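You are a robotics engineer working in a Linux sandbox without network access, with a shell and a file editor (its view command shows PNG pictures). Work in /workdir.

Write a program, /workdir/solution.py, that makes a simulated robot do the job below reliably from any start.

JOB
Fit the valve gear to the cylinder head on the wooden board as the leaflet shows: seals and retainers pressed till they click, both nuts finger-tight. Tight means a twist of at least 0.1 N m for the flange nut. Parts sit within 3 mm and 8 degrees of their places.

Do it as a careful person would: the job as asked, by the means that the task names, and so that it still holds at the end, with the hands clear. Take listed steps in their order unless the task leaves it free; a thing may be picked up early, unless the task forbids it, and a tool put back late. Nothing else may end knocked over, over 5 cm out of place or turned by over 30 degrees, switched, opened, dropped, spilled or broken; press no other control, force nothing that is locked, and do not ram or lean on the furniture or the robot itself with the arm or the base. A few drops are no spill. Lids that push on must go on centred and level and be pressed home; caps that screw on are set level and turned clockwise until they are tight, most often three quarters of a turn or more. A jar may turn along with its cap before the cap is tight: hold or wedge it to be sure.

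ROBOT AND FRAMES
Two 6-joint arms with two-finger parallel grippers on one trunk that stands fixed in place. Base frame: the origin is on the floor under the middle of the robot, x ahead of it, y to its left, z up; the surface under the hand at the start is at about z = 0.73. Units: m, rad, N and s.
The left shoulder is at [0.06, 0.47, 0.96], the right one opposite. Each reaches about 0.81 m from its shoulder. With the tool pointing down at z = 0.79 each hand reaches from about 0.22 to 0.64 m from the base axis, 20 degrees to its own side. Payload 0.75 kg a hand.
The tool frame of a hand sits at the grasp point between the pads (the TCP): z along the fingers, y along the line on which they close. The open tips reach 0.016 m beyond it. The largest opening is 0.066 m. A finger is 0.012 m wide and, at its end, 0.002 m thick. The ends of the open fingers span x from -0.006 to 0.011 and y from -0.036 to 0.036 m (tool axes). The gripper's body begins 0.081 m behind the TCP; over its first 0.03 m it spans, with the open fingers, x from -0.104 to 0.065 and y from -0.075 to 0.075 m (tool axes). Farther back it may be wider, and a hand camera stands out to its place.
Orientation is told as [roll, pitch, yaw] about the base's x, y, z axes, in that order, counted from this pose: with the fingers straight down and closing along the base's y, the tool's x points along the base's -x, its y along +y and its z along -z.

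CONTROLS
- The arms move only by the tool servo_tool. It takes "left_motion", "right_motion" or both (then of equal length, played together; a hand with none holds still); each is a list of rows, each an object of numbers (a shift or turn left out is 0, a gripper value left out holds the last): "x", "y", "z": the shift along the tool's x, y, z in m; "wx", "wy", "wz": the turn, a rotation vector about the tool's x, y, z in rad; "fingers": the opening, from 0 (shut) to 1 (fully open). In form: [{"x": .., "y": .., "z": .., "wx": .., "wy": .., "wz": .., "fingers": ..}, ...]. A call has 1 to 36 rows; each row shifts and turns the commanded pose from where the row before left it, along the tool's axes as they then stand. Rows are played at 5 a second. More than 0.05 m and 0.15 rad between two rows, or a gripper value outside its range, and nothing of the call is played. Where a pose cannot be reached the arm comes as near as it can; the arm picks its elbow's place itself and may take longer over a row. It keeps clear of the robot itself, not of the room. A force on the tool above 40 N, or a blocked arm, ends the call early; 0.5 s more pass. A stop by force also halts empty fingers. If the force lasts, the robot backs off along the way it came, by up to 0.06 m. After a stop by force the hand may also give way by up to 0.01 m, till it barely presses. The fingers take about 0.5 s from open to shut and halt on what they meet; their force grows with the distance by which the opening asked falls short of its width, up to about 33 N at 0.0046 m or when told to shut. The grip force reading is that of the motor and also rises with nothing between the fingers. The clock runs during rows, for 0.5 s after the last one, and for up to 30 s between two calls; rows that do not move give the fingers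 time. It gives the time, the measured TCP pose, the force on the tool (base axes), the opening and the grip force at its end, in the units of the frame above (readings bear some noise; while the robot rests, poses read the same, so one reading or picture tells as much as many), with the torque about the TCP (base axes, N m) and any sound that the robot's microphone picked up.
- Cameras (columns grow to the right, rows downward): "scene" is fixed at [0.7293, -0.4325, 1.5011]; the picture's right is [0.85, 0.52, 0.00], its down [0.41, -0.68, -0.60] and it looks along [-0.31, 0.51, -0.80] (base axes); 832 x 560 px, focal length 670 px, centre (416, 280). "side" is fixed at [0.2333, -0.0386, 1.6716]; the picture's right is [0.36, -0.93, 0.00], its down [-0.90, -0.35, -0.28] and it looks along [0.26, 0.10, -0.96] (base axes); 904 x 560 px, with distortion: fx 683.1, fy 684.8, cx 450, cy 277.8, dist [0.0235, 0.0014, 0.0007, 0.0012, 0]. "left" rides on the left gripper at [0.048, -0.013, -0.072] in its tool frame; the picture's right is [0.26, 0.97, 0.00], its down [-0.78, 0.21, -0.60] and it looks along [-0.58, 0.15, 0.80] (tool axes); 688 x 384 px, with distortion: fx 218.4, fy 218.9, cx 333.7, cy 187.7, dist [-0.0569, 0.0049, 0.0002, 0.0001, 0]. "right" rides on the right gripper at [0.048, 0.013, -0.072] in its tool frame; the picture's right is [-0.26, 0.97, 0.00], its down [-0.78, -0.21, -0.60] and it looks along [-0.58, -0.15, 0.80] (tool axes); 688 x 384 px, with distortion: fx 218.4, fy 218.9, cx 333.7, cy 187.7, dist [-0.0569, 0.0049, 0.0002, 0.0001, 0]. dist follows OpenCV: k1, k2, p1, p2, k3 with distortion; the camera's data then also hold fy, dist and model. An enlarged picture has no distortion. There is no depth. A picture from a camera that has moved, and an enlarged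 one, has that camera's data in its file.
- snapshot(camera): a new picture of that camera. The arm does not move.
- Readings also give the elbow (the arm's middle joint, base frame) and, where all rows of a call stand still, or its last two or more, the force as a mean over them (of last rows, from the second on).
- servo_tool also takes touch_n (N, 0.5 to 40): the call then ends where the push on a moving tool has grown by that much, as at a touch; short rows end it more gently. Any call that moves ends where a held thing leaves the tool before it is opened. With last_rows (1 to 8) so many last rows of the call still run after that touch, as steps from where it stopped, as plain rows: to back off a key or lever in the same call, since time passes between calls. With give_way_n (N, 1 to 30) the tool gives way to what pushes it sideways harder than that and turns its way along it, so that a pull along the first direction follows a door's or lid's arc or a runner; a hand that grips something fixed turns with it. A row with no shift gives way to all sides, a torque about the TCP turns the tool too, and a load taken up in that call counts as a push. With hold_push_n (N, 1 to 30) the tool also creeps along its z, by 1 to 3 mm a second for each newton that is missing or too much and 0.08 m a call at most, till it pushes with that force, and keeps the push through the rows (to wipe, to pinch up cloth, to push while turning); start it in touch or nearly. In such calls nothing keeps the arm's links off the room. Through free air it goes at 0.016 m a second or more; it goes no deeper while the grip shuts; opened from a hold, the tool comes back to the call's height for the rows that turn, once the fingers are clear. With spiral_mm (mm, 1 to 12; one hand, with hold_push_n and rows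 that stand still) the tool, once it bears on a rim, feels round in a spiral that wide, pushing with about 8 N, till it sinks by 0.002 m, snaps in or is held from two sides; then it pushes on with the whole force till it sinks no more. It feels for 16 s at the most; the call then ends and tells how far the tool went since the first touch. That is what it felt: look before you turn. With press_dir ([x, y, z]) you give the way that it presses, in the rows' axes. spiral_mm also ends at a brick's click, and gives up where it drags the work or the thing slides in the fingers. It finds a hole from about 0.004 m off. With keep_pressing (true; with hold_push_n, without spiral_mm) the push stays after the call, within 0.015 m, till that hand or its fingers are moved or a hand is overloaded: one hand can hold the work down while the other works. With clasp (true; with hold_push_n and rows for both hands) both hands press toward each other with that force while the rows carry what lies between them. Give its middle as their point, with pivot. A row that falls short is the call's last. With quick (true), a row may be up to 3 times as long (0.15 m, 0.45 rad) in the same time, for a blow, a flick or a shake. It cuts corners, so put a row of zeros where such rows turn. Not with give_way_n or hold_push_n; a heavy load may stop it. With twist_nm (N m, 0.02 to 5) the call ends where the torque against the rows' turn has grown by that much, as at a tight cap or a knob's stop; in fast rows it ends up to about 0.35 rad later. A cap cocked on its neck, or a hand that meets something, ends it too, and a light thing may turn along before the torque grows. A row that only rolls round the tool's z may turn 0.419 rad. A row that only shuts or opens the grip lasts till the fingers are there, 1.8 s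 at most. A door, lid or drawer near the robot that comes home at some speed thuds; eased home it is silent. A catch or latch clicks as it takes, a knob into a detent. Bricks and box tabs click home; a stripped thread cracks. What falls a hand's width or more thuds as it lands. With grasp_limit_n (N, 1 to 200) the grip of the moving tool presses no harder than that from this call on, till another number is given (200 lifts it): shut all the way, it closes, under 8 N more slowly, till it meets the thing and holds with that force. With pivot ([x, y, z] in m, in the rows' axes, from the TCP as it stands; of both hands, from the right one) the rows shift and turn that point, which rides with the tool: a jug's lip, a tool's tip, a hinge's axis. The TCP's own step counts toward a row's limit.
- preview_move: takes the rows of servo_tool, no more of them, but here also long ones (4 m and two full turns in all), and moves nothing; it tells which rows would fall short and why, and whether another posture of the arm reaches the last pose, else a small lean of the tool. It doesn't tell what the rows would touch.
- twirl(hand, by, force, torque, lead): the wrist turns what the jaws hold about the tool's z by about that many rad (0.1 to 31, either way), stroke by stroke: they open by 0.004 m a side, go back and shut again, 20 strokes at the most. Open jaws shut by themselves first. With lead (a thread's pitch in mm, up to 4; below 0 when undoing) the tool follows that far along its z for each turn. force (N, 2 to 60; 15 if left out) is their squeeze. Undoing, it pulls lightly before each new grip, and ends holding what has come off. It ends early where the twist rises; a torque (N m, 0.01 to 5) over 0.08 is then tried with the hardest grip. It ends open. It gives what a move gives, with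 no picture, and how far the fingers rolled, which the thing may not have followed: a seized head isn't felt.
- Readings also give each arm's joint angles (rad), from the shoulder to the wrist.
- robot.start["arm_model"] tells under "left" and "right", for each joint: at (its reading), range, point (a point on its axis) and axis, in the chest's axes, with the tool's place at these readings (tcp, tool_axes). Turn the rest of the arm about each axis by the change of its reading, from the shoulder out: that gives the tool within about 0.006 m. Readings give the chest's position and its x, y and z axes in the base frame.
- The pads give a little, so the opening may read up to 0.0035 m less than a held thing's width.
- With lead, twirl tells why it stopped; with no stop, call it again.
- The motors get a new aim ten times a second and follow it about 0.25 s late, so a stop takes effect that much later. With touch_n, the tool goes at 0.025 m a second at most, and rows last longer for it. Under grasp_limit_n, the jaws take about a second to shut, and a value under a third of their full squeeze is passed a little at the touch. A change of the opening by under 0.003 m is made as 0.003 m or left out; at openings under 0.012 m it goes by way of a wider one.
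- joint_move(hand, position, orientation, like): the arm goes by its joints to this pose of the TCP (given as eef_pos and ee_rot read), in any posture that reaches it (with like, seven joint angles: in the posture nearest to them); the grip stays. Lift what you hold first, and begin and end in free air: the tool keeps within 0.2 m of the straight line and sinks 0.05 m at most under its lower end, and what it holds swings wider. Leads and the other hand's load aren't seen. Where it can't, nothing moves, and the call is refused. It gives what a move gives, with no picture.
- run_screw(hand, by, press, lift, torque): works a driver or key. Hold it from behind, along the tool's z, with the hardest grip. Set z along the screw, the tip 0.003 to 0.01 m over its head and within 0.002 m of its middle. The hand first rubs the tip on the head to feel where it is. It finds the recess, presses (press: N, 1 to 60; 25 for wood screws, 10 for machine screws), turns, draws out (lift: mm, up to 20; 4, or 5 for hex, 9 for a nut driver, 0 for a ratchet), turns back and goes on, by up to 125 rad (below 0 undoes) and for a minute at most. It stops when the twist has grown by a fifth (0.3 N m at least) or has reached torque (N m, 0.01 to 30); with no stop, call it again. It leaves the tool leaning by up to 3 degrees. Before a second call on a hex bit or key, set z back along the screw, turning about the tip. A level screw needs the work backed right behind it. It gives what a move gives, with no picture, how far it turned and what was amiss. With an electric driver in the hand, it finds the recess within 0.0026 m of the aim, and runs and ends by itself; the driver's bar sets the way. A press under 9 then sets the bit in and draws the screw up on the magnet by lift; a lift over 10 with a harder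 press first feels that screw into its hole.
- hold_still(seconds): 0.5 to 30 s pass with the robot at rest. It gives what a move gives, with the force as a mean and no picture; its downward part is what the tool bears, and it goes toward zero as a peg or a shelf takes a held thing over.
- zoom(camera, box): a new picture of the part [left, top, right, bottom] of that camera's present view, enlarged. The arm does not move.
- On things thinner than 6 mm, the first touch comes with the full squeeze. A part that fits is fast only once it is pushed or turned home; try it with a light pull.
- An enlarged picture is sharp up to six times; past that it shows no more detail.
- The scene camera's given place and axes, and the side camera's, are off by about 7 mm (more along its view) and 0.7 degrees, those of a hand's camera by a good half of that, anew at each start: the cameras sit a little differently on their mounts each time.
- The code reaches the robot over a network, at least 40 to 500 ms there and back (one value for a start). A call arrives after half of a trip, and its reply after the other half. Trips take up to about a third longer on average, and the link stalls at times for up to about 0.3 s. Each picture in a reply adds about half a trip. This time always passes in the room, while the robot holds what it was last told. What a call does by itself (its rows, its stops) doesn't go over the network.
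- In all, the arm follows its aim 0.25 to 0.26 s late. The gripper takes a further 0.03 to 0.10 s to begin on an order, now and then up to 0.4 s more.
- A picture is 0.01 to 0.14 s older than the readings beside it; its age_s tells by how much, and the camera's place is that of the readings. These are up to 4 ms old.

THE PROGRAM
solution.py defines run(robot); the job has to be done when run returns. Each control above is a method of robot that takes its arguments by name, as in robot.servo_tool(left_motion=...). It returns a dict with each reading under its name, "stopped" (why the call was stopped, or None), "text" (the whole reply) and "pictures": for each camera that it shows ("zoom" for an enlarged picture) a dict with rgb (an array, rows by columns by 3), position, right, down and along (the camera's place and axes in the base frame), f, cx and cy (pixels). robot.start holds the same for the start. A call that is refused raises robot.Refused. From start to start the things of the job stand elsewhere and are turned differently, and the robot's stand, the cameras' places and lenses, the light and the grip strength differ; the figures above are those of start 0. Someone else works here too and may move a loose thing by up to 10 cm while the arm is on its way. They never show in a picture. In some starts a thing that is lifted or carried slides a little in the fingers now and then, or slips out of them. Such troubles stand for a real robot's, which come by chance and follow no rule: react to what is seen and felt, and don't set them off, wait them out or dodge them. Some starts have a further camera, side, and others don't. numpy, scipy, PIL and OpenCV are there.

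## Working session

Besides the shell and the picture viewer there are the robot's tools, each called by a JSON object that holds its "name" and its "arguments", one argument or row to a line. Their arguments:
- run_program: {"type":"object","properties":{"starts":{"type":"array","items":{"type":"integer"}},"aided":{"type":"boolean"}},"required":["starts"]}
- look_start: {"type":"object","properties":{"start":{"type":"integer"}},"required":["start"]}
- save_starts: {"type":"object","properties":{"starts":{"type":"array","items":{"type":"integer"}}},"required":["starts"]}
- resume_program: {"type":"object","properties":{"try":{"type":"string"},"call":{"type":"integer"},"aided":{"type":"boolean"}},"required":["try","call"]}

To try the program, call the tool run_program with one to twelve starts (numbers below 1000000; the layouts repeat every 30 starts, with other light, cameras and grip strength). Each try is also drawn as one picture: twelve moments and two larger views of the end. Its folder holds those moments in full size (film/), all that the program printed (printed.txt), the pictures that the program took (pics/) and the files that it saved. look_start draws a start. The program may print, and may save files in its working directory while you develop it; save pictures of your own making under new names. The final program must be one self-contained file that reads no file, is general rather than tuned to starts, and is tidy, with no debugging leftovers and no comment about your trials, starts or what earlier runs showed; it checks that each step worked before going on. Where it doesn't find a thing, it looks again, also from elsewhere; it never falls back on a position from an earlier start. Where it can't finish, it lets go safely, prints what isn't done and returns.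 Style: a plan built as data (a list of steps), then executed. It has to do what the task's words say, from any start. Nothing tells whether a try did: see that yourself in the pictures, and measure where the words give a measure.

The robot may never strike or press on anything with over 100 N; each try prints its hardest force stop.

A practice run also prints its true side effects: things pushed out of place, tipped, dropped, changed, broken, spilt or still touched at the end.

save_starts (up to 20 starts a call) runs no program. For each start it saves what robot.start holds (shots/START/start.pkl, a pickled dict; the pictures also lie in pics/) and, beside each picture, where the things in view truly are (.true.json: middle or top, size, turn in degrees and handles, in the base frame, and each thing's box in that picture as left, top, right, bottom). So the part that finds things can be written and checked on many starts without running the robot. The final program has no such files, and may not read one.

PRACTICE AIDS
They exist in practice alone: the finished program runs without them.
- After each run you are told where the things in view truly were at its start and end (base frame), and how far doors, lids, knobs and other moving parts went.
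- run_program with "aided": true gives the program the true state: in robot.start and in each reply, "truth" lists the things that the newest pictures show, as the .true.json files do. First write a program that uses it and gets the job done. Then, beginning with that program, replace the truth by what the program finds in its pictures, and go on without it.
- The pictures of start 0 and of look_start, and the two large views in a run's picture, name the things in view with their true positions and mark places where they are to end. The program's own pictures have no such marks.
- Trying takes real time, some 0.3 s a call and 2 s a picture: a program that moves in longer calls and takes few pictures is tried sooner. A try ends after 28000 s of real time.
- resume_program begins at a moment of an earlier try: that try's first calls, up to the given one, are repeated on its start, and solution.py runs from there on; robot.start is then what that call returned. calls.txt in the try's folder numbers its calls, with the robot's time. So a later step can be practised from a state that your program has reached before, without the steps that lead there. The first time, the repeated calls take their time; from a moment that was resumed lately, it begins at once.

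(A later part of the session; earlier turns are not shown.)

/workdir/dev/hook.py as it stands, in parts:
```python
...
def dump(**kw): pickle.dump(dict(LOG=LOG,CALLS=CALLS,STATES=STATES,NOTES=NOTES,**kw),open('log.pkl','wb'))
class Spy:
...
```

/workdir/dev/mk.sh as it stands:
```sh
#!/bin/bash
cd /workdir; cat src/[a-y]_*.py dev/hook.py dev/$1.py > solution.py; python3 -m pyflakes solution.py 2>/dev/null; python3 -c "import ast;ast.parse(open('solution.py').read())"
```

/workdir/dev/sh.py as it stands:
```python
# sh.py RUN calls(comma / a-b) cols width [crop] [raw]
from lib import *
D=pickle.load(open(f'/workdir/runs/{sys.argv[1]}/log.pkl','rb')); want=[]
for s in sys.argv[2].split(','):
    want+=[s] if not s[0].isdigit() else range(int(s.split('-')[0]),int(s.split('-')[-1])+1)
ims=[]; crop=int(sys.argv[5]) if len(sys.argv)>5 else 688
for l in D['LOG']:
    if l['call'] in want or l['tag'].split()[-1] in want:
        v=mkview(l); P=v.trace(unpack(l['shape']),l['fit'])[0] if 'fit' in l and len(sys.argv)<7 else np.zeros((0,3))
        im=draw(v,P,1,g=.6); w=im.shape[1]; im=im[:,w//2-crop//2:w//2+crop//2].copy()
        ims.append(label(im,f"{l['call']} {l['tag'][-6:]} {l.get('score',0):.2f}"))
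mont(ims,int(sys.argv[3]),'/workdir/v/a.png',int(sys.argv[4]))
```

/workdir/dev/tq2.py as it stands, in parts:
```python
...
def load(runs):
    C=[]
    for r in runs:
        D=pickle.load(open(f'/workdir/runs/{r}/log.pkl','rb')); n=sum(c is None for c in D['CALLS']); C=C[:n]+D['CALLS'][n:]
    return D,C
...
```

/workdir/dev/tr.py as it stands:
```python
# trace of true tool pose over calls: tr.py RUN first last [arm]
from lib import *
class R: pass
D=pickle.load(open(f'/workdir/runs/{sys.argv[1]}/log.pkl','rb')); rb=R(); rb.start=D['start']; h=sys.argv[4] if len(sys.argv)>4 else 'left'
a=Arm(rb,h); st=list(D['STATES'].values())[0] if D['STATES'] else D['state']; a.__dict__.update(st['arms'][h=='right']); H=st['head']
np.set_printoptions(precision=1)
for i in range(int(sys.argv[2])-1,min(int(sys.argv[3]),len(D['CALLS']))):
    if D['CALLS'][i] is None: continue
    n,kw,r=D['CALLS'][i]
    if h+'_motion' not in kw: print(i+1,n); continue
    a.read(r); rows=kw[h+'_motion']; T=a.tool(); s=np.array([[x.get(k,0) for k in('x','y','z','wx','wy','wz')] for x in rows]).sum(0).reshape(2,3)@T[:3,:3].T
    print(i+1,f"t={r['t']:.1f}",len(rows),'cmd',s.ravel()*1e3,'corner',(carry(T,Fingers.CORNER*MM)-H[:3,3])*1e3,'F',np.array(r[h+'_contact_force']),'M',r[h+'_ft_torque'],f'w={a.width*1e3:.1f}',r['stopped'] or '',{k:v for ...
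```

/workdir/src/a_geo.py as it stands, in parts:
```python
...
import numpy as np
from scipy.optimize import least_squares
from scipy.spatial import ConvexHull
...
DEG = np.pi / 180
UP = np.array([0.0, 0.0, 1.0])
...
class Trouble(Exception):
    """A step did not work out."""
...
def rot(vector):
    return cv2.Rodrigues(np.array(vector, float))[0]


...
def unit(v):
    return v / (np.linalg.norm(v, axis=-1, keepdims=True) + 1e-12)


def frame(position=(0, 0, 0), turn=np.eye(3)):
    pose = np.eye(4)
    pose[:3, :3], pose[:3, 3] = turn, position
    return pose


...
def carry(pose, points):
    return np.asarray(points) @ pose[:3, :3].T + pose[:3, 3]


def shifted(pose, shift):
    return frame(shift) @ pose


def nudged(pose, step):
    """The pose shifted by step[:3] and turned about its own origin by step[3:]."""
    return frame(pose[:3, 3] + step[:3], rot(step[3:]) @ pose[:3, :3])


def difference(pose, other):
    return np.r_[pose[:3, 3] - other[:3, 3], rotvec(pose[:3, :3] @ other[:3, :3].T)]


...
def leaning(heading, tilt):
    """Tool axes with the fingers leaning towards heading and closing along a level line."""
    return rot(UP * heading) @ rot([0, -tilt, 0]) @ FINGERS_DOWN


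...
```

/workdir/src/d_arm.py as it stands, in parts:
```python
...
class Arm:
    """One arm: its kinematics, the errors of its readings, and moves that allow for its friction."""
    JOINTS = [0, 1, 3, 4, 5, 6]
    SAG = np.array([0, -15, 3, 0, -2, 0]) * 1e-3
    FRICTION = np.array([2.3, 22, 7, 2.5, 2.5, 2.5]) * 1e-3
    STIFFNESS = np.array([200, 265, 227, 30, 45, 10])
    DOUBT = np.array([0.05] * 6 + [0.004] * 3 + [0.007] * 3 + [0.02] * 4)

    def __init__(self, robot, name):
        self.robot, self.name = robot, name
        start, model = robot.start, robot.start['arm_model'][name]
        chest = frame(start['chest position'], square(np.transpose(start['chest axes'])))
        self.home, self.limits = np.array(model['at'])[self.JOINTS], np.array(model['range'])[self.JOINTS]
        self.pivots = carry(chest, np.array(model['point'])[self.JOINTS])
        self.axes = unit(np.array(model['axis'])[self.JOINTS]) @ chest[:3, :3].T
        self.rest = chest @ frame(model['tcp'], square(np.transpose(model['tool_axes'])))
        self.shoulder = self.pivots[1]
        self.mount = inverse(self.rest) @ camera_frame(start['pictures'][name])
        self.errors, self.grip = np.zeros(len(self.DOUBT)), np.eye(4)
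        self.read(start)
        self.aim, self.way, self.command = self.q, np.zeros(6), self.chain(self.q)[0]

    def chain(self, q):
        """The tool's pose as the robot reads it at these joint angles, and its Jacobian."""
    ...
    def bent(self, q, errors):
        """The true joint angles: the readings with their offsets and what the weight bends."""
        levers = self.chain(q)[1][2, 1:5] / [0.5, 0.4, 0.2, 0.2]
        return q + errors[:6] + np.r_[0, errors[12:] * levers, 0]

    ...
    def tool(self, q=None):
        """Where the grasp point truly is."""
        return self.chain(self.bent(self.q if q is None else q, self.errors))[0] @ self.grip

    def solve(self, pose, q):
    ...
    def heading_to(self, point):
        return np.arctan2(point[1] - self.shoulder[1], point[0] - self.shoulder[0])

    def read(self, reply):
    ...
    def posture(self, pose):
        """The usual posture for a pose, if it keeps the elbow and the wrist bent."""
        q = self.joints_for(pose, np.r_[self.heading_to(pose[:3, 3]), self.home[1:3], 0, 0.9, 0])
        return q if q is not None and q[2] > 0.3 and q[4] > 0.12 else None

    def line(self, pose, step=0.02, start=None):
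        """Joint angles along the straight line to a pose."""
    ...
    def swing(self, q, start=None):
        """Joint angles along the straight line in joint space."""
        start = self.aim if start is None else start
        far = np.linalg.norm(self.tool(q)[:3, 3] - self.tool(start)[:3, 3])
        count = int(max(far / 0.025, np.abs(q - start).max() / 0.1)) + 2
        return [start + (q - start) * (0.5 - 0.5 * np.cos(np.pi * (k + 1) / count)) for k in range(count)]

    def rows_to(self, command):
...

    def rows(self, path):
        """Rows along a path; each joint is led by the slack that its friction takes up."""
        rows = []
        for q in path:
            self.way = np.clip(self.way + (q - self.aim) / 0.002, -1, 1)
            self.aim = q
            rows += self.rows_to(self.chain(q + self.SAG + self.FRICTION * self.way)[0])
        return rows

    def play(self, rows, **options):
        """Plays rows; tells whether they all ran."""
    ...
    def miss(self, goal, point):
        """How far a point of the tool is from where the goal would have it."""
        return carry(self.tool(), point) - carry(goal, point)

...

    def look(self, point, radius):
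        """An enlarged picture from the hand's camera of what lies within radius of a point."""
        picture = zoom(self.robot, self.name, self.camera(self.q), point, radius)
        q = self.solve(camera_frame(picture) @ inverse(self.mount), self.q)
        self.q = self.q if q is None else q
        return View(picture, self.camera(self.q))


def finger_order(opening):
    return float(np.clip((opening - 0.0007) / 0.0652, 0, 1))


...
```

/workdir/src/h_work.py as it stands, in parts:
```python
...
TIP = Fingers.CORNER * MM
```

{"name": "resume_program", "arguments": {
  "try": "014_start12",
  "call": 162
}}

```text
start 12: the program crashed; ended at 438 s after 117 calls; force stops 1, the hardest at 40 N; side effects: none; picture: runs/015_start12/film.png
truly, at the start (base frame, m): spring seat middle [0.479, 0.127, 0.752], turned -90.0 degrees; inner valve spring middle [0.536, 0.127, 0.759], turned -90.0 degrees; outer valve spring middle [0.536, 0.18, 0.759], turned -90.0 degrees; spring seat middle [0.479, -0.097, 0.752], turned -90.0 degrees; inner valve spring middle [0.536, -0.097, 0.759], turned -90.0 degrees; outer valve spring middle [0.536, -0.15, 0.759], turned -90.0 degrees; rocker carrier middle [0.595, -0.168, 0.751], turned -90.0 degrees; stem seal middle [0.479, 0.175, 0.748], turned -90.0 degrees; spring retainer middle [0.597, 0.123, 0.748], turned -90.0 degrees; flange nut middle [0.479, 0.22, 0.748], turned -90.0 degrees; stem seal middle [0.479, -0.145, 0.748], turned -90.0 degrees; spring retainer middle [0.597, -0.093, 0.748], turned -90.0 degrees; flange nut middle [0.479, -0.19, 0.748], turned -90.0 degrees; lapped cylinder head middle [0.54, 0.016, 0.806], turned -90.0 degrees; parts board middle [0.539, 0.015, 0.742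], turned -90.0 degrees; float bowl middle [0.482, -0.27, 0.752], turned -90.0 degrees
truly, at the end (base frame, m): spring seat middle [0.562, 0.017, 0.8], turned -46.0 degrees; inner valve spring middle [0.535, 0.127, 0.759], turned -90.0 degrees; outer valve spring middle [0.535, 0.18, 0.759], turned -90.0 degrees; spring seat middle [0.513, 0.016, 0.8], turned -131.0 degrees; inner valve spring middle [0.535, -0.097, 0.759], turned -90.0 degrees; outer valve spring middle [0.536, -0.15, 0.759], turned -90.0 degrees; rocker carrier middle [0.595, -0.168, 0.751], turned -90.0 degrees; stem seal middle [0.563, 0.014, 0.841], turned -50.0 degrees; spring retainer middle [0.596, 0.123, 0.748], turned -90.0 degrees; flange nut middle [0.478, 0.22, 0.748], turned -90.0 degrees; stem seal middle [0.517, 0.02, 0.842], turned -84.0 degrees; spring retainer middle [0.596, -0.093, 0.748], turned -90.0 degrees; flange nut middle [0.479, -0.19, 0.748], turned -90.0 degrees; lapped cylinder head middle [0.539, 0.018, 0.806], turned -90.0 degrees; parts board middle [0.538, 0.015, 0.742], turned -90.0 degrees; leaflet middle [0.743, 0.006, 0.863], turned -89.0 degrees
[(2.6, 'r', 25, 39), (2.6, 'r', 30, 39), (3.0, 'r', 35, 39)]
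 222 see 0.64 [-0.7 -1.1  0.2  0.7 -1.4 -0.1]
 226   at [-0.2 -0.3 -0.  -2.1  7.7  3. ]
 227 see 0.61 [-0.1 -0.2  0.2  0.7 -0.9  0.1]
 231   at [ 0.1  0.6  0.5 -2.   7.4 -0.7]
 232 shut 0.0113 33.2 [10.2 -0.3 20.5]
 233 hold 0.51 0.0113 [ 8.4 -0.1 20.7] [ -1.8   0.1   0.2  12.9 -24.4  -3. ]
 235 hold 0.52 0.0113 [ 8.2 -0.2 20.8] [-0.2 -0.1  0.1 10.3 -8.4  3.7]
 237 hold 0.5 0.0113 [ 8.2 -0.2 20.8] [ 0.   0.  -0.   1.7 -2.5  2.1]
 238 head 0.62 [-1.   1.1 -0.2] off [  0.7  -1.9  -0.3 -14.6   6.3  -0.5]
 238 down True [  0.7  -1.9  -0.3 -14.6   6.3  -0.5]
 239 hold 0.51 0.0113 [ 8.2 -0.2 20.8] [-0.  -0.   0.  -1.2  0.7 -2. ]
 240 head 0.62 [-1.   1.2 -0.2] off [  0.7  -1.8  23.9 -14.5   6.9  -0.4]
 241 down False [ 2.   0.4 26.8 -7.6  0.4 -1.3]
 242 hold 0.5 0.0113 [ 8.2 -0.2 20.9] [-0.  -0.   0.   0.8 -0.1  3.1]
 246 seated 0.47 [-24.   -0.7  -3.5]
 248 head 0.59 [-0.8  1.1 -0.1 -0.6  0.4  5. ]
 252 above False [ 0.4  1.  29.4]
 255 touch False [ 0.5  1.2 29.4] 0.0113
 257 press 6 True [ 0.4  1.4 29.3] [-11.9, -14.4, 8.0] [0.35, -0.19, 0.01]
 258 press 10 True [ 0.3  1.2 29.3] [-0.4, -0.6, 15.5] [-0.07, -0.05, -0.07]
 259 press 14 True [ 0.2  1.1 29.3] [0.1, -1.2, 17.9] [0.19, -0.14, 0.0]
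 260 press 18 True [-0.2  0.7 29.4] [6.2, 4.0, 19.4] [0.18, -0.4, 0.01]
 261 press 22 True [-0.6  0.1 29.6] [14.4, 14.1, 24.8] [0.27, -0.2, 0.04]
 262 press 26 True [-1.3 -0.7 29.5] [-5.9, -9.2, 19.5] [0.58, -0.7, 0.07]
 268 pressed 0.62 [-23.2  -0.3  -5.1] [-1.4  1.7  0.  -0.6  0.1  6.2]
 270 MARK inner spring24.0
 270 choose inner spring (24.0, 0.0) [(2.7, 'l', 30, 309), (3.0, 'l', 35, 303), (3.5, 'l', 40, 303)]
 272 see 0.59 [  -0.5    0.4    0.8   -0.2    0.4 1440.2]
 278   at [-0.7  0.3 -0.1 -3.4 -1.9 -1.4]
 279 see 0.31 [-0.8  1.7 -0.4 -0.5  0.1 11.3]
Traceback (most recent call last):
  File "solution.py", line 1226, in run
    mark(B,f'{kind.name}{post[0]}'); B.fit(kind,post)
                                     ~~~~~^^^^^^^^^^^
  File "solution.py", line 1174, in fit
    self.pick(arm, part, tilt)
    ~~~~~~~~~^^^^^^^^^^^^^^^^^
  File "solution.py", line 1081, in pick
    raise Trouble(f'the {kind.name} is not where it was seen')
<run_path>.Trouble: the inner spring is not where it was seen
```

```bash
cd /workdir; head -32 runs/015_start12/printed.txt | cut -c1-200; cd dev; python3 tr.py 015_start12 176 216 left | grep -v zoom| cut -c1-170; python3 tr.py 015_start12 235 246 right | grep -v zoom| cut -c1-170; python3 sh.py 015_start12 press,seal,279 6 270 420
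```

```text
 162 MARK stem seal24.0
 162 choose stem seal (24.0, 0.0) [(3.0, 'l', 30, 309), (3.2, 'l', 35, 309), (3.5, 'r', 35, 51)]
 164 see 0.64 [-0.4  0.3  0.2 -0.6  2.6  1. ]
 169   at [ 0.   0.1 -1.  -6.9  4.  -1.9]
 170 see 0.61 [ 0.   0.1  0.   0.1  2.2 -0.1]
 174   at [-0.  -0.   0.3 -5.8  4.9  0.3]
 175 shut 0.0113 32.9 [ 9.3 -1.1 20.2]
 176 hold 0.54 0.0113 [ 9.4  0.2 20.1] [  0.1   1.3  -0.1 -19.6 -14.7  -4.2]
 178 hold 0.55 0.0113 [ 9.3  0.2 20.2] [ -0.1   0.    0.1  -1.7 -11.3  -1.1]
 180 hold 0.51 0.0113 [ 9.2  0.  20.3] [-0.  -0.2  0.1 12.7 -2.1 -4.2]
 181 head 0.67 [-0.   0.2  0. ] off [ -0.2  -1.7  10.1 -13.5  16.1   0.1]
 182 down True [ 0.1  1.4 -0.5  2.7  8.9  0.9]
 183 hold 0.52 0.0113 [ 9.3  0.2 20.3] [  0.    0.2  -0.  -11.8   1.1   9.1]
 184 head 0.67 [0.  0.  0.1] off [-0.   0.9 23.7 12.7 -2.1  0.5]
 185 down False [ 1.  -0.4 27.6 -4.5 -0.7 -0.7]
 186 hold 0.51 0.0113 [ 9.3  0.2 20.3] [ 0.  -0.  -0.   2.   0.1  3.6]
 190 seated 0.5 [23.6  0.3 -2.2]
 192 head 0.65 [ 0.3  0.1 -0.   0.2 -0.4  0.3]
 203 above False [ 1.1 -0.6  9.2]
 206 touch False [ 1.  -1.2  8.7] 0.0082
 208 press 6 True [ 0.9 -1.1  8.7] [-14.7, 12.3, 5.6] [-0.22, -0.3, 0.05]
 209 press 10 True [ 0.6 -1.   8.5] [18.3, -16.0, 14.2] [0.02, 0.07, -0.01]
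 210 press 14 True [-0.6  0.3  7.7] [-0.8, -0.9, 12.9] [-0.25, -0.3, 0.06]
 211 press 18 True [-2.7  2.3  6.6] [15.5, -12.9, 18.1] [0.0, 0.19, 0.0]
 212 STOP stopped in row 3 (left hand): the force on the tool passed its limit at 40 N (the readings are from after the stop); the commanded pose is now the measured one
 212 press 22 False [-2.2  1.8  6.5] [13.0, -10.1, 2.2] [0.19, 0.25, -0.02]
 212 t: 349.3
left_eef_pos: [0.5589, 0.0143, 0.8313]
left_ee_rot: [-0.002, -0.506, -0.883]
left_contact_force: [13.0, -10.1, 2.2]
left_ft_torque: [0.19, 0. ... 0]]
stops so far: 1, the hardest at 40 N
177 t=313.2 6 cmd [  2.6   0.7  39.   -9.1 -25.2   1. ] corner [-58.2 160.5 -31.1] F [12.7 -5.9 -8. ] M [-0.04, -0.31, 0.16] w=11.3   
179 t=319.8 28 cmd [135.2 -94.8  86.3 -25.9  78.9 857.5] corner [22.8 -0.5 63.9] F [ 5.1 -3.9  5.1] M [0.22, 0.27, -0.07] w=11.3   
182 t=321.3 1 cmd [  2.5   0.2  16.8  -7.5 -33.5   2.1] corner [23.2  2.5 53.2] F [ 18.3 -15.   -0.2] M [0.17, 0.24, -0.02] w=11.3   
185 t=322.8 1 cmd [  1.    0.7 -18.8  -0.7  26.4   1.8] corner [24.3  0.3 57.3] F [-2.3  1.1  2.4] M [0.24, 0.22, -0.04] w=11.3   
187 t=325.8 2 cmd [0. 0. 0. 0. 0. 0.] corner [24.9 -0.2 57.2] F [ 7.7 -6.8  2.2] M [0.17, 0.29, -0.01] w=18.3  {'grasp_limit_n': 200} 
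188 t=326.9 2 cmd [-2.1  1.5 -8.6  8.2  9.2 -0.7] corner [23.8  0.9 51.5] F [-6.3  5.9  2.6] M [-0.08, -0.19, 0.01] w=18.3   
191 t=328.8 2 cmd [0. 0. 0. 0. 0. 0.] corner [22.4  2.  48.6] F [-19.2  15.7  -0.4] M [-0.18, -0.25, 0.03] w=12.5  {'grasp_limit_n': 200} 
193 t=330.0 1 cmd [  1.9  -3.8  26.5 -30.8 -56.5  -4.3] corner [24.6  1.5 45.2] F [ 23.7 -20.5  -1.9] M [0.17, 0.23, -0.04] w=12.5   
194 t=330.8 1 cmd [ -5.    1.3 -33.2  29.   33.   -1.8] corner [24.5  0.3 45.1] F [ 5.8 -5.3  3.6] M [0.12, 0.34, 0.03] w=12.5   
195 t=331.7 1 cmd [-0.3 -0.3 -3.5 -0.3  0.2 -1. ] corner [24.3 -0.1 42.4] F [ 5.1 -4.6  5. ] M [0.2, 0.28, -0.05] w=12.5   
196 t=332.5 1 cmd [-0.1  0.  -3.2 -0.8  0.7  0. ] corner [23.8  0.1 38. ] F [-6.2  5.5  2.8] M [-0.02, -0.09, -0.03] w=12.5   
197 t=333.4 1 cmd [ 0.3  0.1 -3.4 -0.8  0.8  0.4] corner [23.3  0.6 33.8] F [-5.5  6.   3.3] M [0.26, 0.23, -0.03] w=12.5   
198 t=334.2 1 cmd [ 2.4 -1.7  0.7 -7.4 -7.2  0.7] corner [23.5 -0.  30. ] F [-19.7  16.2   2. ] M [0.15, 0.08, -0.03] w=12.5   
199 t=335.1 1 cmd [ 0.2  0.7 -4.2  0.7  2.7  0.8] corner [23.8 -0.8 26.3] F [-12.6   9.7   2.1] M [0.29, 0.17, -0.02] w=12.5   
200 t=336.0 1 cmd [-0.7  2.2 -6.3  5.1  6.1  0.7] corner [25.3 -1.6 25.4] F [ 1.  -1.6  3.1] M [0.05, -0.01, 0.01] w=12.5   
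201 t=336.8 1 cmd [  3.5  -0.9  24.2 -26.6 -29.7   1.6] corner [24.7  0.8 20.9] F [ 20.3 -19.1  -2.3] M [0.23, 0.22, 0.0] w=12.5   
202 t=337.7 1 cmd [ -4.6   1.7 -24.5  21.7  24.7  -1.8] corner [23.7  2.4 14.8] F [ 11.6 -10.    1.9] M [0.17, 0.28, -0.02] w=12.5   
203 t=338.5 1 cmd [ 1.1 -3.3 -1.5 -2.8 -3.1  0.4] corner [25.4 -0.4 18.9] F [-20.6  18.2   0.4] M [-0.24, -0.22, 0.03] w=12.5   
204 t=339.6 2 cmd [0. 0. 0. 0. 0. 0.] corner [25.8 -1.3 18.6] F [ 11.7 -10.3   8.9] M [0.16, 0.31, -0.01] w=8.2  {'grasp_limit_n': 200} 
205 t=340.5 1 cmd [  1.1  -0.3  21.7 -21.8 -24.5  -1.4] corner [25.4 -1.2 18.4] F [ 22.8 -20.   -1.9] M [0.27, 0.23, -0.01] w=8.2   
206 t=341.3 1 cmd [-0.6  0.9 -2.9 -0.   0.  -0.1] corner [25.2 -1.  18.5] F [ 22.  -19.3   0.3] M [0.26, 0.23, -0.01] w=8.2   
208 t=343.2 5 cmd [ -6.6   3.9 -34.2  37.5  50.4  -1.7] corner [25.2 -0.9 18.5] F [-14.7  12.3   5.6] M [-0.22, -0.3, 0.05] w=8.2   
209 t=344.9 5 cmd [ -5.5   6.1 -16.   28.5  33.4  -1.2] corner [24.9 -0.8 18.3] F [ 18.3 -16.   14.2] M [0.02, 0.07, -0.01] w=8.2   
210 t=346.6 5 cmd [ -3.2   3.2 -10.7  11.8  26.4   5.2] corner [23.6  0.5 17.4] F [-0.8 -0.9 12.9] M [-0.25, -0.3, 0.06] w=8.2   
211 t=348.2 5 cmd [ -4.2   3.9 -11.1  23.6  24.5  -6.4] corner [21.6  2.5 16.3] F [ 15.5 -12.9  18.1] M [0.0, 0.19, 0.0] w=8.2   
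212 t=349.3 5 cmd [ -4.6   4.4 -11.1  25.3  28.6  -9.1] corner [22.1  2.  16.2] F [ 13.  -10.1   2.2] M [0.19, 0.25, -0.02] w=8.2 stopped in row 3 (left hand): the force 
214 t=351.0 4 cmd [ -0.1  -2.1  -2.9  11.4 -24.    0.5] corner [23.7  1.4 16.2] F [12.1 -9.2  7.2] M [0.14, 0.22, -0.06] w=8.2   
215 t=353.1 2 cmd [0. 0. 0. 0. 0. 0.] corner [24.2  0.9 16.4] F [ 11.6 -10.    1.2] M [0.2, 0.33, -0.05] w=25.0  {'grasp_limit_n': 200} 
216 t=354.7 5 cmd [  5.7  -2.5  65.5 -29.4 -33.5   4.2] corner [24.1  0.8 54. ] F [-2.1  2.5 -6.6] M [-0.25, -0.17, 0.03] w=25.0   
236 t=387.4 27 cmd [  52.5  155.1   91.5   -4.7   46.7 -110.2] corner [-26.1  -1.5  53.3] F [20.8 22.3 -1.7] M [-0.17, 0.31, 0.03] w=11.3   
241 t=389.5 1 cmd [ -1.5   0.2 -27.  -23.4  22.5   0.2] corner [-24.4   0.4  56.3] F [-15.  -18.3  -0.5] M [-0.09, -0.07, 0.03] w=11.3   
243 t=391.6 2 cmd [0. 0. 0. 0. 0. 0.] corner [-25.1   0.3  56.4] F [-11.4 -13.5  -4.5] M [0.17, -0.27, 0.01] w=18.3  {'grasp_limit_n': 200} 
244 t=392.6 2 cmd [ -1.8  -1.8 -12.5  -9.3   8.6   0.4] corner [-26.   -0.6  43.6] F [-15.5 -17.2  -0.4] M [0.22, -0.22, 0.06] w=18.3   
```

View /workdir/v/a.png

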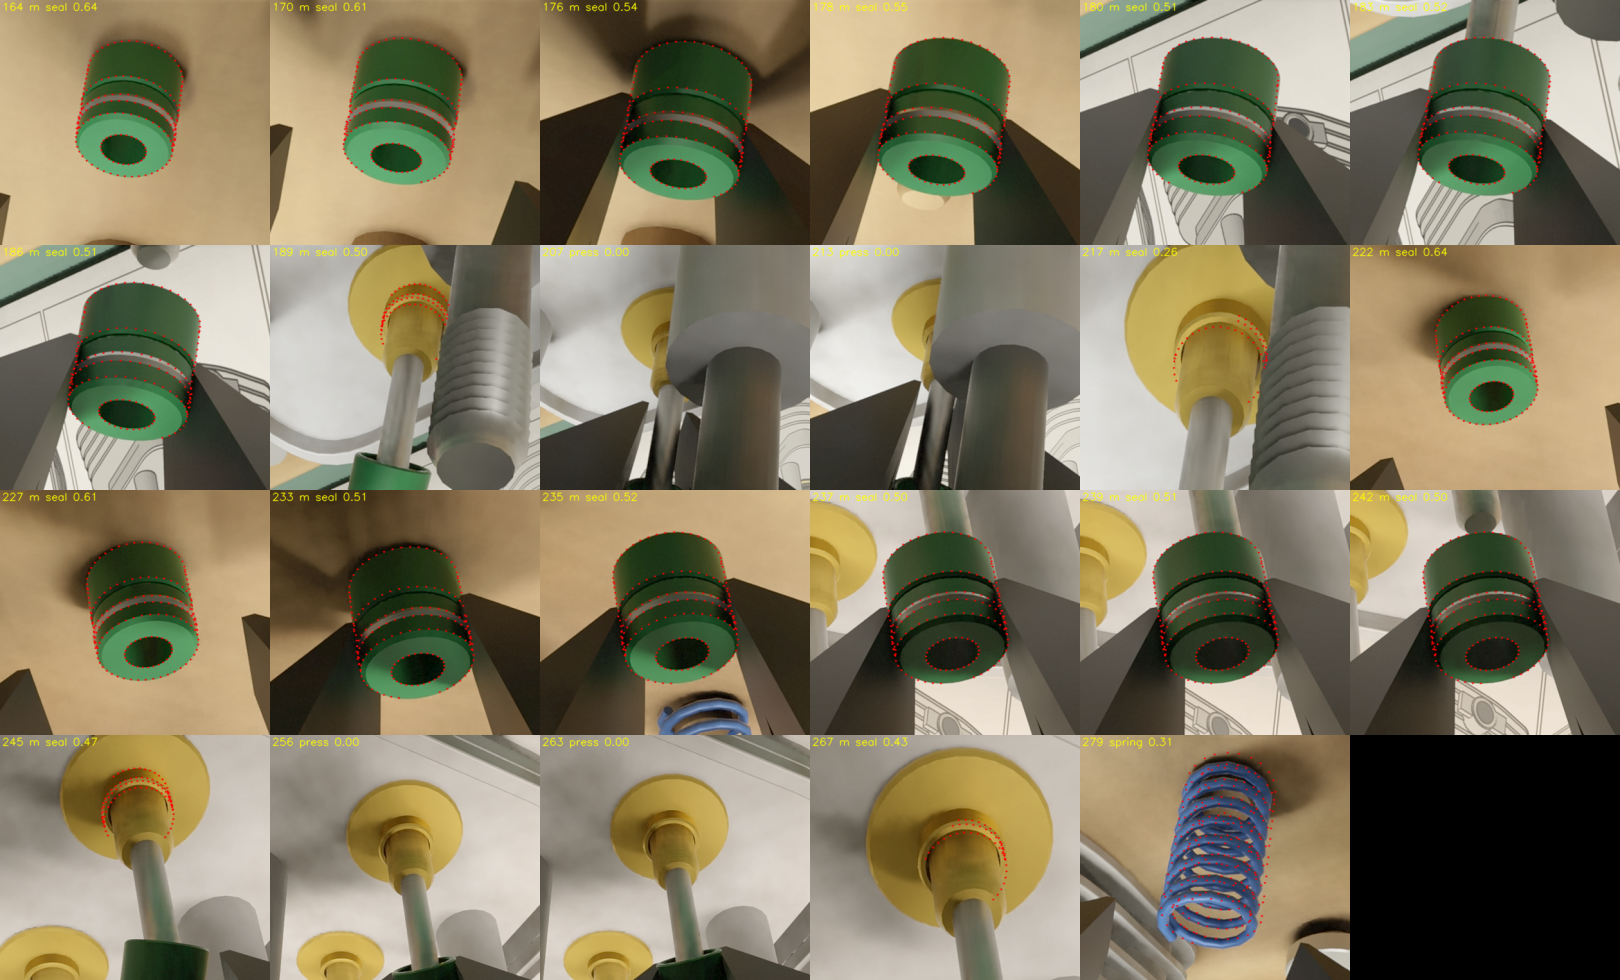

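```bash
cd /workdir; cat > dev/e11.py <<'E'
def run(robot):
    S=Spy(robot); a=Arm(S,'left'); rng=np.random.default_rng(1); OUT=[]
    def go(path,d,tag):
        rows=a.rows(path)
        if d:
            base=a.command.copy()
            for k in([1,-1,0] if d>0 else [1,-1,1,-1,1,0]): rows+=a.rows_to(base@frame(turn=rot(UP*k*abs(d))))
        else: rows+=[{'x':0.}]*2
        a.play(rows); OUT.append(dict(tag=tag,q=a.q,aim=a.aim,c=a.solve(a.command,a.aim),e=a.miss(a.tool(a.aim),TIP),r=a.reply))
    for rep in range(4):
        for d in(0,.025,-.025):
            P=np.array([.06+.675,.47,.87])+rng.uniform(-.006,.006,3); T=frame(P,leaning(rng.uniform(-.25,.25),32*DEG))
            go(a.swing(a.posture(shifted(T,UP*.025)))+[a.posture(shifted(T,UP*z)) for z in(.018,.012,.006,0)],d,(d,0))
            for i in range(1,10): go(a.line(shifted(T,-UP*.0035*i)),d,(d,i))
    pickle.dump(OUT,open('out.pkl','wb'))
E
dev/mk.sh e11
```

```text
(no output)
```

{"name": "run_program", "arguments": {
  "starts": [12]
}}

```text
start 12: the program ran to its end; ended at 217 s after 120 calls; force stops 0; side effects: none; picture: runs/016_start12/film.png
truly, at the start (base frame, m): spring seat middle [0.479, 0.127, 0.752], turned -90.0 degrees; inner valve spring middle [0.536, 0.127, 0.759], turned -90.0 degrees; outer valve spring middle [0.536, 0.18, 0.759], turned -90.0 degrees; spring seat middle [0.479, -0.097, 0.752], turned -90.0 degrees; inner valve spring middle [0.536, -0.097, 0.759], turned -90.0 degrees; outer valve spring middle [0.536, -0.15, 0.759], turned -90.0 degrees; rocker carrier middle [0.595, -0.168, 0.751], turned -90.0 degrees; stem seal middle [0.479, 0.175, 0.748], turned -90.0 degrees; spring retainer middle [0.597, 0.123, 0.748], turned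 -90.0 degrees; flange nut middle [0.479, 0.22, 0.748], turned -90.0 degrees; stem seal middle [0.479, -0.145, 0.748], turned -90.0 degrees; spring retainer middle [0.597, -0.093, 0.748], turned -90.0 degrees; flange nut middle [0.479, -0.19, 0.748], turned -90.0 degrees; lapped cylinder head middle [0.54, 0.016, 0.806], turned -90.0 degrees; parts board middle [0.539, 0.015, 0.742], turned -90.0 degrees; float bowl middle [0.482, -0.27, 0.752], turned -90.0 degrees
truly, at the end (base frame, m): spring seat middle [0.479, 0.127, 0.752], turned -90.0 degrees; inner valve spring middle [0.536, 0.127, 0.759], turned -90.0 degrees; outer valve spring middle [0.536, 0.18, 0.759], turned -90.0 degrees; spring seat middle [0.479, -0.097, 0.752], turned -90.0 degrees; inner valve spring middle [0.536, -0.097, 0.759], turned -90.0 degrees; outer valve spring middle [0.536, -0.15, 0.759], turned -90.0 degrees; rocker carrier middle [0.595, -0.168, 0.751], turned -90.0 degrees; stem seal middle [0.479, 0.175, 0.748], turned -90.0 degrees; spring retainer middle [0.597, 0.123, 0.748], turned -90.0 degrees; flange nut middle [0.479, 0.22, 0.748], turned -90.0 degrees; stem seal middle [0.479, -0.145, 0.748], turned -90.0 degrees; spring retainer middle [0.597, -0.093, 0.748], turned -90.0 degrees; flange nut middle [0.479, -0.19, 0.748], turned -90.0 degrees; folded grey shorts middle [0.554, 0.574, 0.754], turned -89.0 degrees; folded blue shorts middle [0.558, 0.577, 0.738], turned -91.0 degrees; float bowl middle [0.482, -0.27, 0.752], turned -90.0 degrees
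```

```bash
cd /workdir; cat > dev/t24.py <<'E'
from lib import *
np.set_printoptions(precision=1)
O=pickle.load(open(f'/workdir/runs/{sys.argv[1]}/out.pkl','rb'))
for o in O[30:60]: print(o['tag'],'slack',(o['c']-o['q'])*1e3,'e',o['e']*1e3)
for d in sorted({o['tag'][0] for o in O}):
    S=np.array([np.r_[o['c']-o['q'],o['e']] for o in O if o['tag'][0]==d]).reshape(-1,10,9)*1e3
    print(d,'mean',S.mean((0,1)),'sd',S.std((0,1)),'step sd',np.diff(S,axis=1).std((0,1)).round(2).tolist())
E
cd dev; python3 t24.py 016_start12
```

```text
(0, 0) slack [ -2.1  -2.7   9.5 -15.   -3.1   1.9] e [-0.9 -2.7 -6.5]
(0, 1) slack [ -2.1  -2.9   8.6 -15.   -2.9   1.2] e [-1.2 -2.6 -7. ]
(0, 2) slack [ -2.3  -1.2   7.  -14.6  -3.8   0.9] e [-1.6 -2.7 -6.6]
(0, 3) slack [ -2.2   1.    2.5 -14.2   0.3   0.7] e [-1.7 -2.5 -6.4]
(0, 4) slack [ -2.2  -3.1   5.2 -13.9  -4.4   0.4] e [-2.5 -2.5 -8.7]
(0, 5) slack [ -2.4  -2.4   4.  -14.   -2.    0.3] e [-2.3 -2.6 -8.4]
(0, 6) slack [ -2.5  -3.4   5.8 -13.6  -3.3  -0. ] e [-2.2 -2.6 -8.5]
(0, 7) slack [ -2.1  -2.8   2.2 -13.4   0.2  -0.4] e [-2.5 -2.3 -9.1]
(0, 8) slack [ -2.5  -2.7   4.5 -13.2  -2.7  -0.7] e [-2.5 -2.5 -8.4]
(0, 9) slack [ -2.8  -2.2   6.  -13.2  -3.1  -1.3] e [-2.1 -2.7 -7.5]
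(0.025, 0) slack [ -1.4  -3.   -0.5 -21.3   2.9   0.4] e [-2.3 -3.1 -9.7]
(0.025, 1) slack [ -1.4  -3.1  -0.7 -22.4   3.    7.4] e [-2.4 -3.2 -9.8]
(0.025, 2) slack [ -1.3  -2.9   1.9 -22.8   1.1   2.6] e [-2.1 -3.2 -8.9]
(0.025, 3) slack [ -1.2  -2.6  -0.  -23.9   3.5   1.9] e [-2.1 -3.3 -9.1]
(0.025, 4) slack [ -0.9  -1.6   0.8 -20.1   1.1   1.9] e [-2.3 -2.5 -8.5]
(0.025, 5) slack [ -1.1  -4.7  -3.3 -20.8   1.5   3.3] e [ -3.8  -2.7 -12.1]
(0.025, 6) slack [ -1.3  -4.5  -1.  -21.9   0.7   5.3] e [ -3.4  -3.  -11.2]
(0.025, 7) slack [ -1.   -5.    1.9 -23.6  -0.    9.1] e [ -2.8  -3.  -10.4]
(0.025, 8) slack [ -1.   -4.4   1.9 -22.8   1.1   7.9] e [-2.6 -2.8 -9.8]
(0.025, 9) slack [ -1.   -4.5   0.3 -19.3   0.8  -3.5] e [ -3.2  -2.3 -10.7]
(-0.025, 0) slack [  0.7  -5.5  -2.3 -13.9   4.3   0.3] e [ -2.8  -3.1 -12.8]
(-0.025, 1) slack [  0.6  -2.8  -4.  -20.6   5.7  11. ] e [ -2.8  -4.2 -11.7]
(-0.025, 2) slack [ -0.7  -5.5   1.  -16.8   1.    2.3] e [ -2.9  -4.4 -11.9]
(-0.025, 3) slack [ -0.8  -4.2   0.4 -16.7   2.7  10.4] e [ -2.6  -4.4 -11.1]
(-0.025, 4) slack [ -0.9  -6.1  -4.3 -21.2   3.9  10.6] e [ -3.9  -5.2 -14.2]
(-0.025, 5) slack [ -0.8  -6.6  -0.3 -14.8   4.3   0.8] e [ -2.9  -4.2 -12.7]
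(-0.025, 6) slack [ -0.9  -5.4  -2.6 -17.7   1.    4.5] e [ -4.   -4.6 -13.2]
(-0.025, 7) slack [ -1.4  -6.3  -1.1 -19.1   5.9   8. ] e [ -2.9  -5.3 -12.8]
(-0.025, 8) slack [ -1.3  -6.6  -5.9 -14.9   7.8  -0.4] e [ -3.9  -4.6 -14.6]
(-0.025, 9) slack [ -1.2  -4.4  -4.2 -20.1   9.    5.3] e [ -3.1  -5.4 -12.5]
-0.025 mean [ -0.6  -5.2  -4.4 -18.    6.5   6.9  -3.3  -4.5 -13.1] sd [0.8 1.9 5.6 2.6 6.6 3.9 0.5 0.7 2.3] step sd [0.35, 2.2, 2.96, 3.79, 3.61, 6.1, 0.66, 0.65, 1.32]
0 mean [ -1.9  -2.6   3.4 -18.3  -0.2   5.3  -2.   -2.7  -8.5] sd [0.6 2.4 5.8 3.  4.7 3.9 0.7 0.3 2.1] step sd [0.22, 1.8, 3.68, 0.92, 2.57, 1.13, 0.53, 0.18, 1.02]
0.025 mean [ -1.   -4.6  -1.4 -21.8   3.6   4.   -2.7  -3.6 -11.1] sd [0.9 1.7 4.7 2.2 5.3 3.4 0.6 0.9 2. ] step sd [0.25, 1.71, 2.71, 3.27, 3.46, 4.32, 0.6, 0.51, 1.27]
```

```bash
cd /workdir; cat > dev/t25.py <<'E'
from lib import *
np.set_printoptions(precision=1)
O=pickle.load(open(f'/workdir/runs/{sys.argv[1]}/out.pkl','rb'))
for k in range(0,len(O),10):
    S=np.array([np.r_[(o['c']-o['q'])*1e3,o['e']*1e3,o['r']['left_contact_force'],np.array(o['r']['left_ft_torque'])*100] for o in O[k:k+10]]); print(O[k]['tag'],O[k]['q'].round(2).tolist(),S.mean(0))
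E
cd dev; python3 t25.py 016_start12; grep -o "commanded[^.]*\." -r ../runs/016_start12/*.txt | head; python3 -c "
import pickle;O=pickle.load(open('/workdir/runs/016_start12/out.pkl','rb'));print(O[5]['r']['text'])"
```

```text
(0, 0) [0.03, 0.95, 0.82, -0.17, 0.85, 0.34] [ -2.4   0.4   7.2 -18.2  -3.8   3.3  -1.6  -2.5  -5.9   1.4  -0.1   4.2  -1.2  29.    4.2]
(0.025, 0) [-0.01, 0.91, 0.86, 0.06, 0.83, -0.07] [ -1.4  -4.    4.4 -21.4  -2.4   2.1  -2.3  -3.1  -9.2   1.1  -0.2   3.   -0.   13.2   2.2]
(-0.025, 0) [0.02, 0.93, 0.84, -0.01, 0.84, 0.04] [ -0.1  -3.7   2.9 -18.3  -2.4   9.4  -2.8  -4.1  -9.9  -8.5   0.2   2.4   1.1  -3.4  -3. ]
(0, 0) [-0.01, 0.92, 0.86, 0.04, 0.81, -0.05] [ -2.3  -2.2   5.5 -14.   -2.5   0.3  -1.9  -2.6  -7.7   3.6   0.1   4.1   1.3  35.2  -1.1]
(0.025, 0) [-0.02, 0.91, 0.89, 0.13, 0.8, -0.19] [ -1.1  -3.6   0.1 -21.9   1.6   3.6  -2.7  -2.9 -10.   -1.3  -0.2   3.1   2.3  10.1   0.3]
(-0.025, 0) [0.05, 0.97, 0.78, -0.18, 0.88, 0.37] [ -0.7  -5.3  -2.3 -17.6   4.6   5.3  -3.2  -4.5 -12.8   0.1   0.2   2.8  -1.6  14.1   0.4]
(0, 0) [-0.03, 0.97, 0.77, 0.12, 0.87, -0.19] [ -1.2  -5.3   6.2 -21.8  -1.7   9.   -1.8  -3.1  -9.2   4.4  -0.1   4.5   4.   32.7  -2.7]
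(0.025, 0) [-0.05, 0.92, 0.87, 0.19, 0.83, -0.32] [ -1.9  -4.9  -3.1 -22.2   5.2   5.1  -2.8  -3.4 -11.5  -4.3  -0.4   2.8   0.6   1.2   2.1]
(-0.025, 0) [0.03, 0.95, 0.81, -0.15, 0.86, 0.31] [ -0.1  -5.1  -8.4 -18.3  10.    7.2  -3.6  -4.3 -14.3  -6.7   0.4   2.    3.4   2.1  -1.8]
(0, 0) [-0.04, 0.92, 0.88, 0.21, 0.82, -0.36] [ -1.7  -3.1  -5.2 -19.2   7.4   8.5  -2.7  -2.7 -11.    1.8   0.3   4.2   2.3  30.8  -5.1]
(0.025, 0) [-0.03, 0.94, 0.83, 0.13, 0.84, -0.2] [  0.4  -6.   -6.8 -21.7  10.1   5.1  -3.   -5.  -13.6  -0.9   0.2   3.3   0.8  16.1   0.2]
(-0.025, 0) [0.03, 0.96, 0.8, -0.08, 0.84, 0.19] [ -1.4  -6.5  -9.9 -17.9  13.7   5.7  -3.4  -5.1 -15.4  -6.    0.2   2.1  -1.3  -4.2  -1. ]
t: 13.0
left_eef_pos: [0.7332, 0.4729, 0.8411]
left_ee_rot: [-0.014, -0.544, 0.234]
left_contact_force: [-3.4, -0.2, 3.8]
left_mean force: [1.19, -0.45, 4.37]
left_ft_torque: [-0.01, 0.21, 0.06]
left_grip_width: 0.0659
left_grip_force: 0.1
left_joint angles: [0.031, 0.965, 0.0, 0.838, -0.169, 0.813, 0.344]
left_elbow: [0.34, 0.4609, 1.0821]
right_eef_pos: [0.3147, -0.1629, 1.0981]
right_ee_rot: [-0.009, 0.007, 0.0]
right_contact_force: [0.0, 0.0, 0.6]
right_mean force: [-0.52, 0.09, -0.28]
right_ft_torque: [0.01, -0.06, -0.01]
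right_grip_width: 0.0659
right_grip_force: 0.1
right_joint angles: [0.878, 0.157, 0.0, 1.244, 0.0, 1.752, 0.876]
right_elbow: [0.1269, -0.3889, 1.2471]
left joints allow a turn about the tool's z of: [3.316, -2.618]
chest position: [0.0, -0.0002, 0.96]
chest axes: [[1.0, 0.0, 0.0], [0.0, 1.0, 0.0], [0.0, 0.0, 1.0]]
```

```bash
cd /workdir; python3 - <<'E'
s=open('src/d_arm.py').read()
a=s.index("    def rows(self"); b=s.index("    def look(self")
s=s[:a]+'''    def lead(self, q):
        """What each joint must be told beyond q, for the weight and for friction."""
        load = np.r_[1, abs(self.chain(q)[1][2, 1]) / 0.55, 1, 1, 1, 1]
        return load * (self.SAG + self.FRICTION * self.way)

    def rows(self, path):
        rows = []
        for q in path:
            self.way = np.clip(self.way + (q - self.aim) / 0.002, -1, 1)
            self.aim = q
            rows += self.rows_to(self.chain(q + self.lead(q))[0])
        return rows

    def play(self, rows, **options):
        """Plays rows; tells whether they all ran."""
        for first in range(0, len(rows), 36):
            self.read(self.robot.servo_tool(**{f'{self.name}_motion': rows[first:first + 36]}, **options))
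            if self.reply['stopped']:
                self.aim, self.way, self.command = self.q, np.zeros(6), self.chain(self.q)[0]
                return False
        return True

    def settle(self, gain=0.4):
        """Takes the place where the arm has come to rest in free air for its aim."""
        implied = self.chain(self.q + self.lead(self.q))[0]
        self.command = nudged(self.command, difference(implied, self.command) * ([1] * 3 + [gain] * 3))
        self.aim = self.solve(self.command, self.q) - self.lead(self.q)

    def move(self, path, opening=None):
        """A move through free air."""
        rows = self.rows(path) + [{'x': 0.0}]
        if opening is not None:
            rows[0]['fingers'] = finger_order(opening)
        if not self.play(rows):
            raise Trouble(f'the {self.name} arm was stopped: {self.reply["stopped"]}')

    def set_fingers(self, opening, force=200):
        self.play([{'fingers': finger_order(opening)}, {'x': 0.0}], grasp_limit_n=force)

    def miss(self, goal, point):
        """How far a point of the tool is from where the goal would have it."""
        return carry(self.tool(), point) - carry(goal, point)

    def jacobian(self, point):
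        """How a point of the tool shifts, and the tool turns, with each joint."""
        pose, jacobian = self.chain(self.bent(self.q, self.errors))
        lever = carry(pose @ self.grip, point) - pose[:3, 3]
        return np.vstack([jacobian[:3] + np.cross(jacobian[3:].T, lever).T, jacobian[3:]])

    def steer(self, point, advance, shift, turn):
        """A joint step for an advance, bent by a shift and a turn without turning back a joint that bears weight."""
        jacobian = self.jacobian(point)
        plain = np.linalg.solve(jacobian, np.r_[advance, 0, 0, 0])
        leeway = np.array([1, 0.6, 0.6, 1, 0.8, 1]) * np.abs(plain) + [0.005, 1e-5, 1e-5, 0.0005, 0.002, 0.0005]
        weights = 1 / np.array([0.00005, 0.00005, 0.001, 0.004, 0.004, 0.004])
        bend = lsq_linear(np.vstack([weights[:, None] * jacobian, np.diag(1 / leeway)]),
                          np.r_[weights * np.r_[shift, turn], np.zeros(6)], (-leeway, leeway), 'bvls').x
        return plain + bend

    def lower(self, goal, point, slant=np.zeros(3), slack=0.005):
        """Goes down to a pose in short steps, steering by the readings. Tells whether it got there."""
        least = np.inf
        while (miss := self.miss(goal, point))[2] > 0.0009:
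            lag = self.miss(self.tool(self.aim), point)[2]
            least = min(least, lag)
            drop = max(miss[2] / np.ceil(miss[2] / 0.0036), 0.0024)
            aside, turn = (miss - slant * miss[2]) * [1, 1, 0], difference(self.tool(), goal)[3:]
            gain = 0.5 + 0.3 * min(1, np.linalg.norm(aside) / 0.002)
            step = self.steer(point, -(UP + slant) * drop, -gain * aside, -0.3 * turn)
            if lag - least > slack or not self.play(self.rows([self.aim + step])):
                return False
        return True

'''+s[b:]
s=s.replace("np.array([0, -15, 3, 0, -2, 0])","np.array([0, -12, 1, 0, 0, 0])")
s=s.replace("self.aim, self.way, self.command = self.q, np.zeros(6), self.chain(self.q)[0]\n\n    def chain","self.aim, self.way = self.q, np.zeros(6)\n        self.command = self.chain(self.q + self.lead(self.q))[0]\n\n    def chain")
open('src/d_arm.py','w').write(s)
s=open('src/a_geo.py').read()
s=s.replace("import least_squares","import least_squares, lsq_linear")
open('src/a_geo.py','w').write(s)
E
cat > dev/e11.py <<'E'
def run(robot):
    S=Spy(robot); a=Arm(S,'left'); rng=np.random.default_rng(1); OUT=[]; PR=[]
    for rep in range(10):
        P=np.array([.06+.675,.47,.87])+rng.uniform(-.008,.008,3); T=frame(P,leaning(rng.uniform(-.25,.25),32*DEG))
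        a.move(a.swing(a.posture(shifted(T,[-.05,rng.uniform(-.1,.1),.04]))))
        a.move(a.swing(a.posture(shifted(T,UP*.025)))+[a.posture(shifted(T,UP*z)) for z in(.018,.012,.006,0)]); a.settle()
        E=[np.r_[a.miss(T,TIP),difference(a.tool(),T)[3:]]]; z=E[0][2]
        for i in range(9):
            a.lower(shifted(T,UP*(a.miss(T,TIP)[2]-.0033)),TIP,slack=.0001) if 0 else None
            g=shifted(T,UP*(a.miss(T,TIP)[2]-.0033)); m=a.miss(g,TIP); aside=m*[1,1,0]
            a.play(a.rows([a.aim+a.steer(TIP,-UP*.0033,-(0.5+.3*min(1,np.linalg.norm(aside)/.002))*aside,-.3*difference(a.tool(),g)[3:])]))
            E.append(np.r_[a.miss(T,TIP),difference(a.tool(),T)[3:]])
        OUT.append(E)
    a.move(a.swing(a.posture(shifted(T,[-.2,0,.1]))),0.)
    P=np.array([.39,-.02,.73]); R=leaning(a.heading_to(P),30*DEG); T=frame(P-R@TIP,R)
    a.move(a.swing(a.posture(shifted(T,UP*.12)))+[a.posture(shifted(T,UP*z)) for z in(.09,.06,.045,.035,.03)]); a.settle()
    print(a.lower(shifted(T,-UP*.02),TIP,slack=.004),a.miss(T,TIP)*1e3)
    q0=a.q.copy(); a.way=np.array([0,1,0,0,0,0.]); base=q0+a.lead(q0); J=a.jacobian(TIP)
    def hold(d):
        a.play(a.rows_to(a.chain(base+np.array([0,d[0],d[1],0,d[2],0])*1e-3)[0])+[{'x':0.}]*3)
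        PR.append(dict(d=d,dq=a.q-q0,m=a.miss(a.tool(q0),TIP),F=a.reply['left_mean force'],M=a.reply['left_ft_torque'],J=J,R=R))
    for s,e in((20,12),(35,20)):
        for w in(.7,1,1.3,1.6,1.9,1.3,1,.7,.4,.1,-.2,.4,.7): hold((s,e,s*w))
    hold((0,0,0)); a.aim=q0; a.move(a.line(shifted(T,UP*.06)))
    pickle.dump((OUT,PR),open('out.pkl','wb'))
E
dev/mk.sh e11
cat > dev/t24.py <<'E'
from lib import *
np.set_printoptions(precision=1)
O,PR=pickle.load(open(f'/workdir/runs/{sys.argv[1]}/out.pkl','rb')); O=np.array(O)*1e3
print('r',O[:,:,0]);print('t',O[:,:,1]); print('dz sd',np.diff(O[:,:,2]).std(),'z0',O[:,0,2],'pitch',O[:,-1,4],'sd',O[:,4:,:2].std((0,1)).round(2).tolist())
rad=unit(PR[0]['R'][:,2]*[1,1,0]); tan=np.cross(UP,rad); print((np.array([rad,UP])@PR[0]['J'][:3,[1,2,4]]).round(3).tolist())
for p in PR: print(np.array(p['d']),'dq',p['dq'][[1,2,4]]*1e3,'r,z',np.array([rad,UP])@p['m']*1e3,'F',np.array([rad,UP])@p['F'],'M',round(tan@p['M'],2))
E
```

```text
(no output)
```

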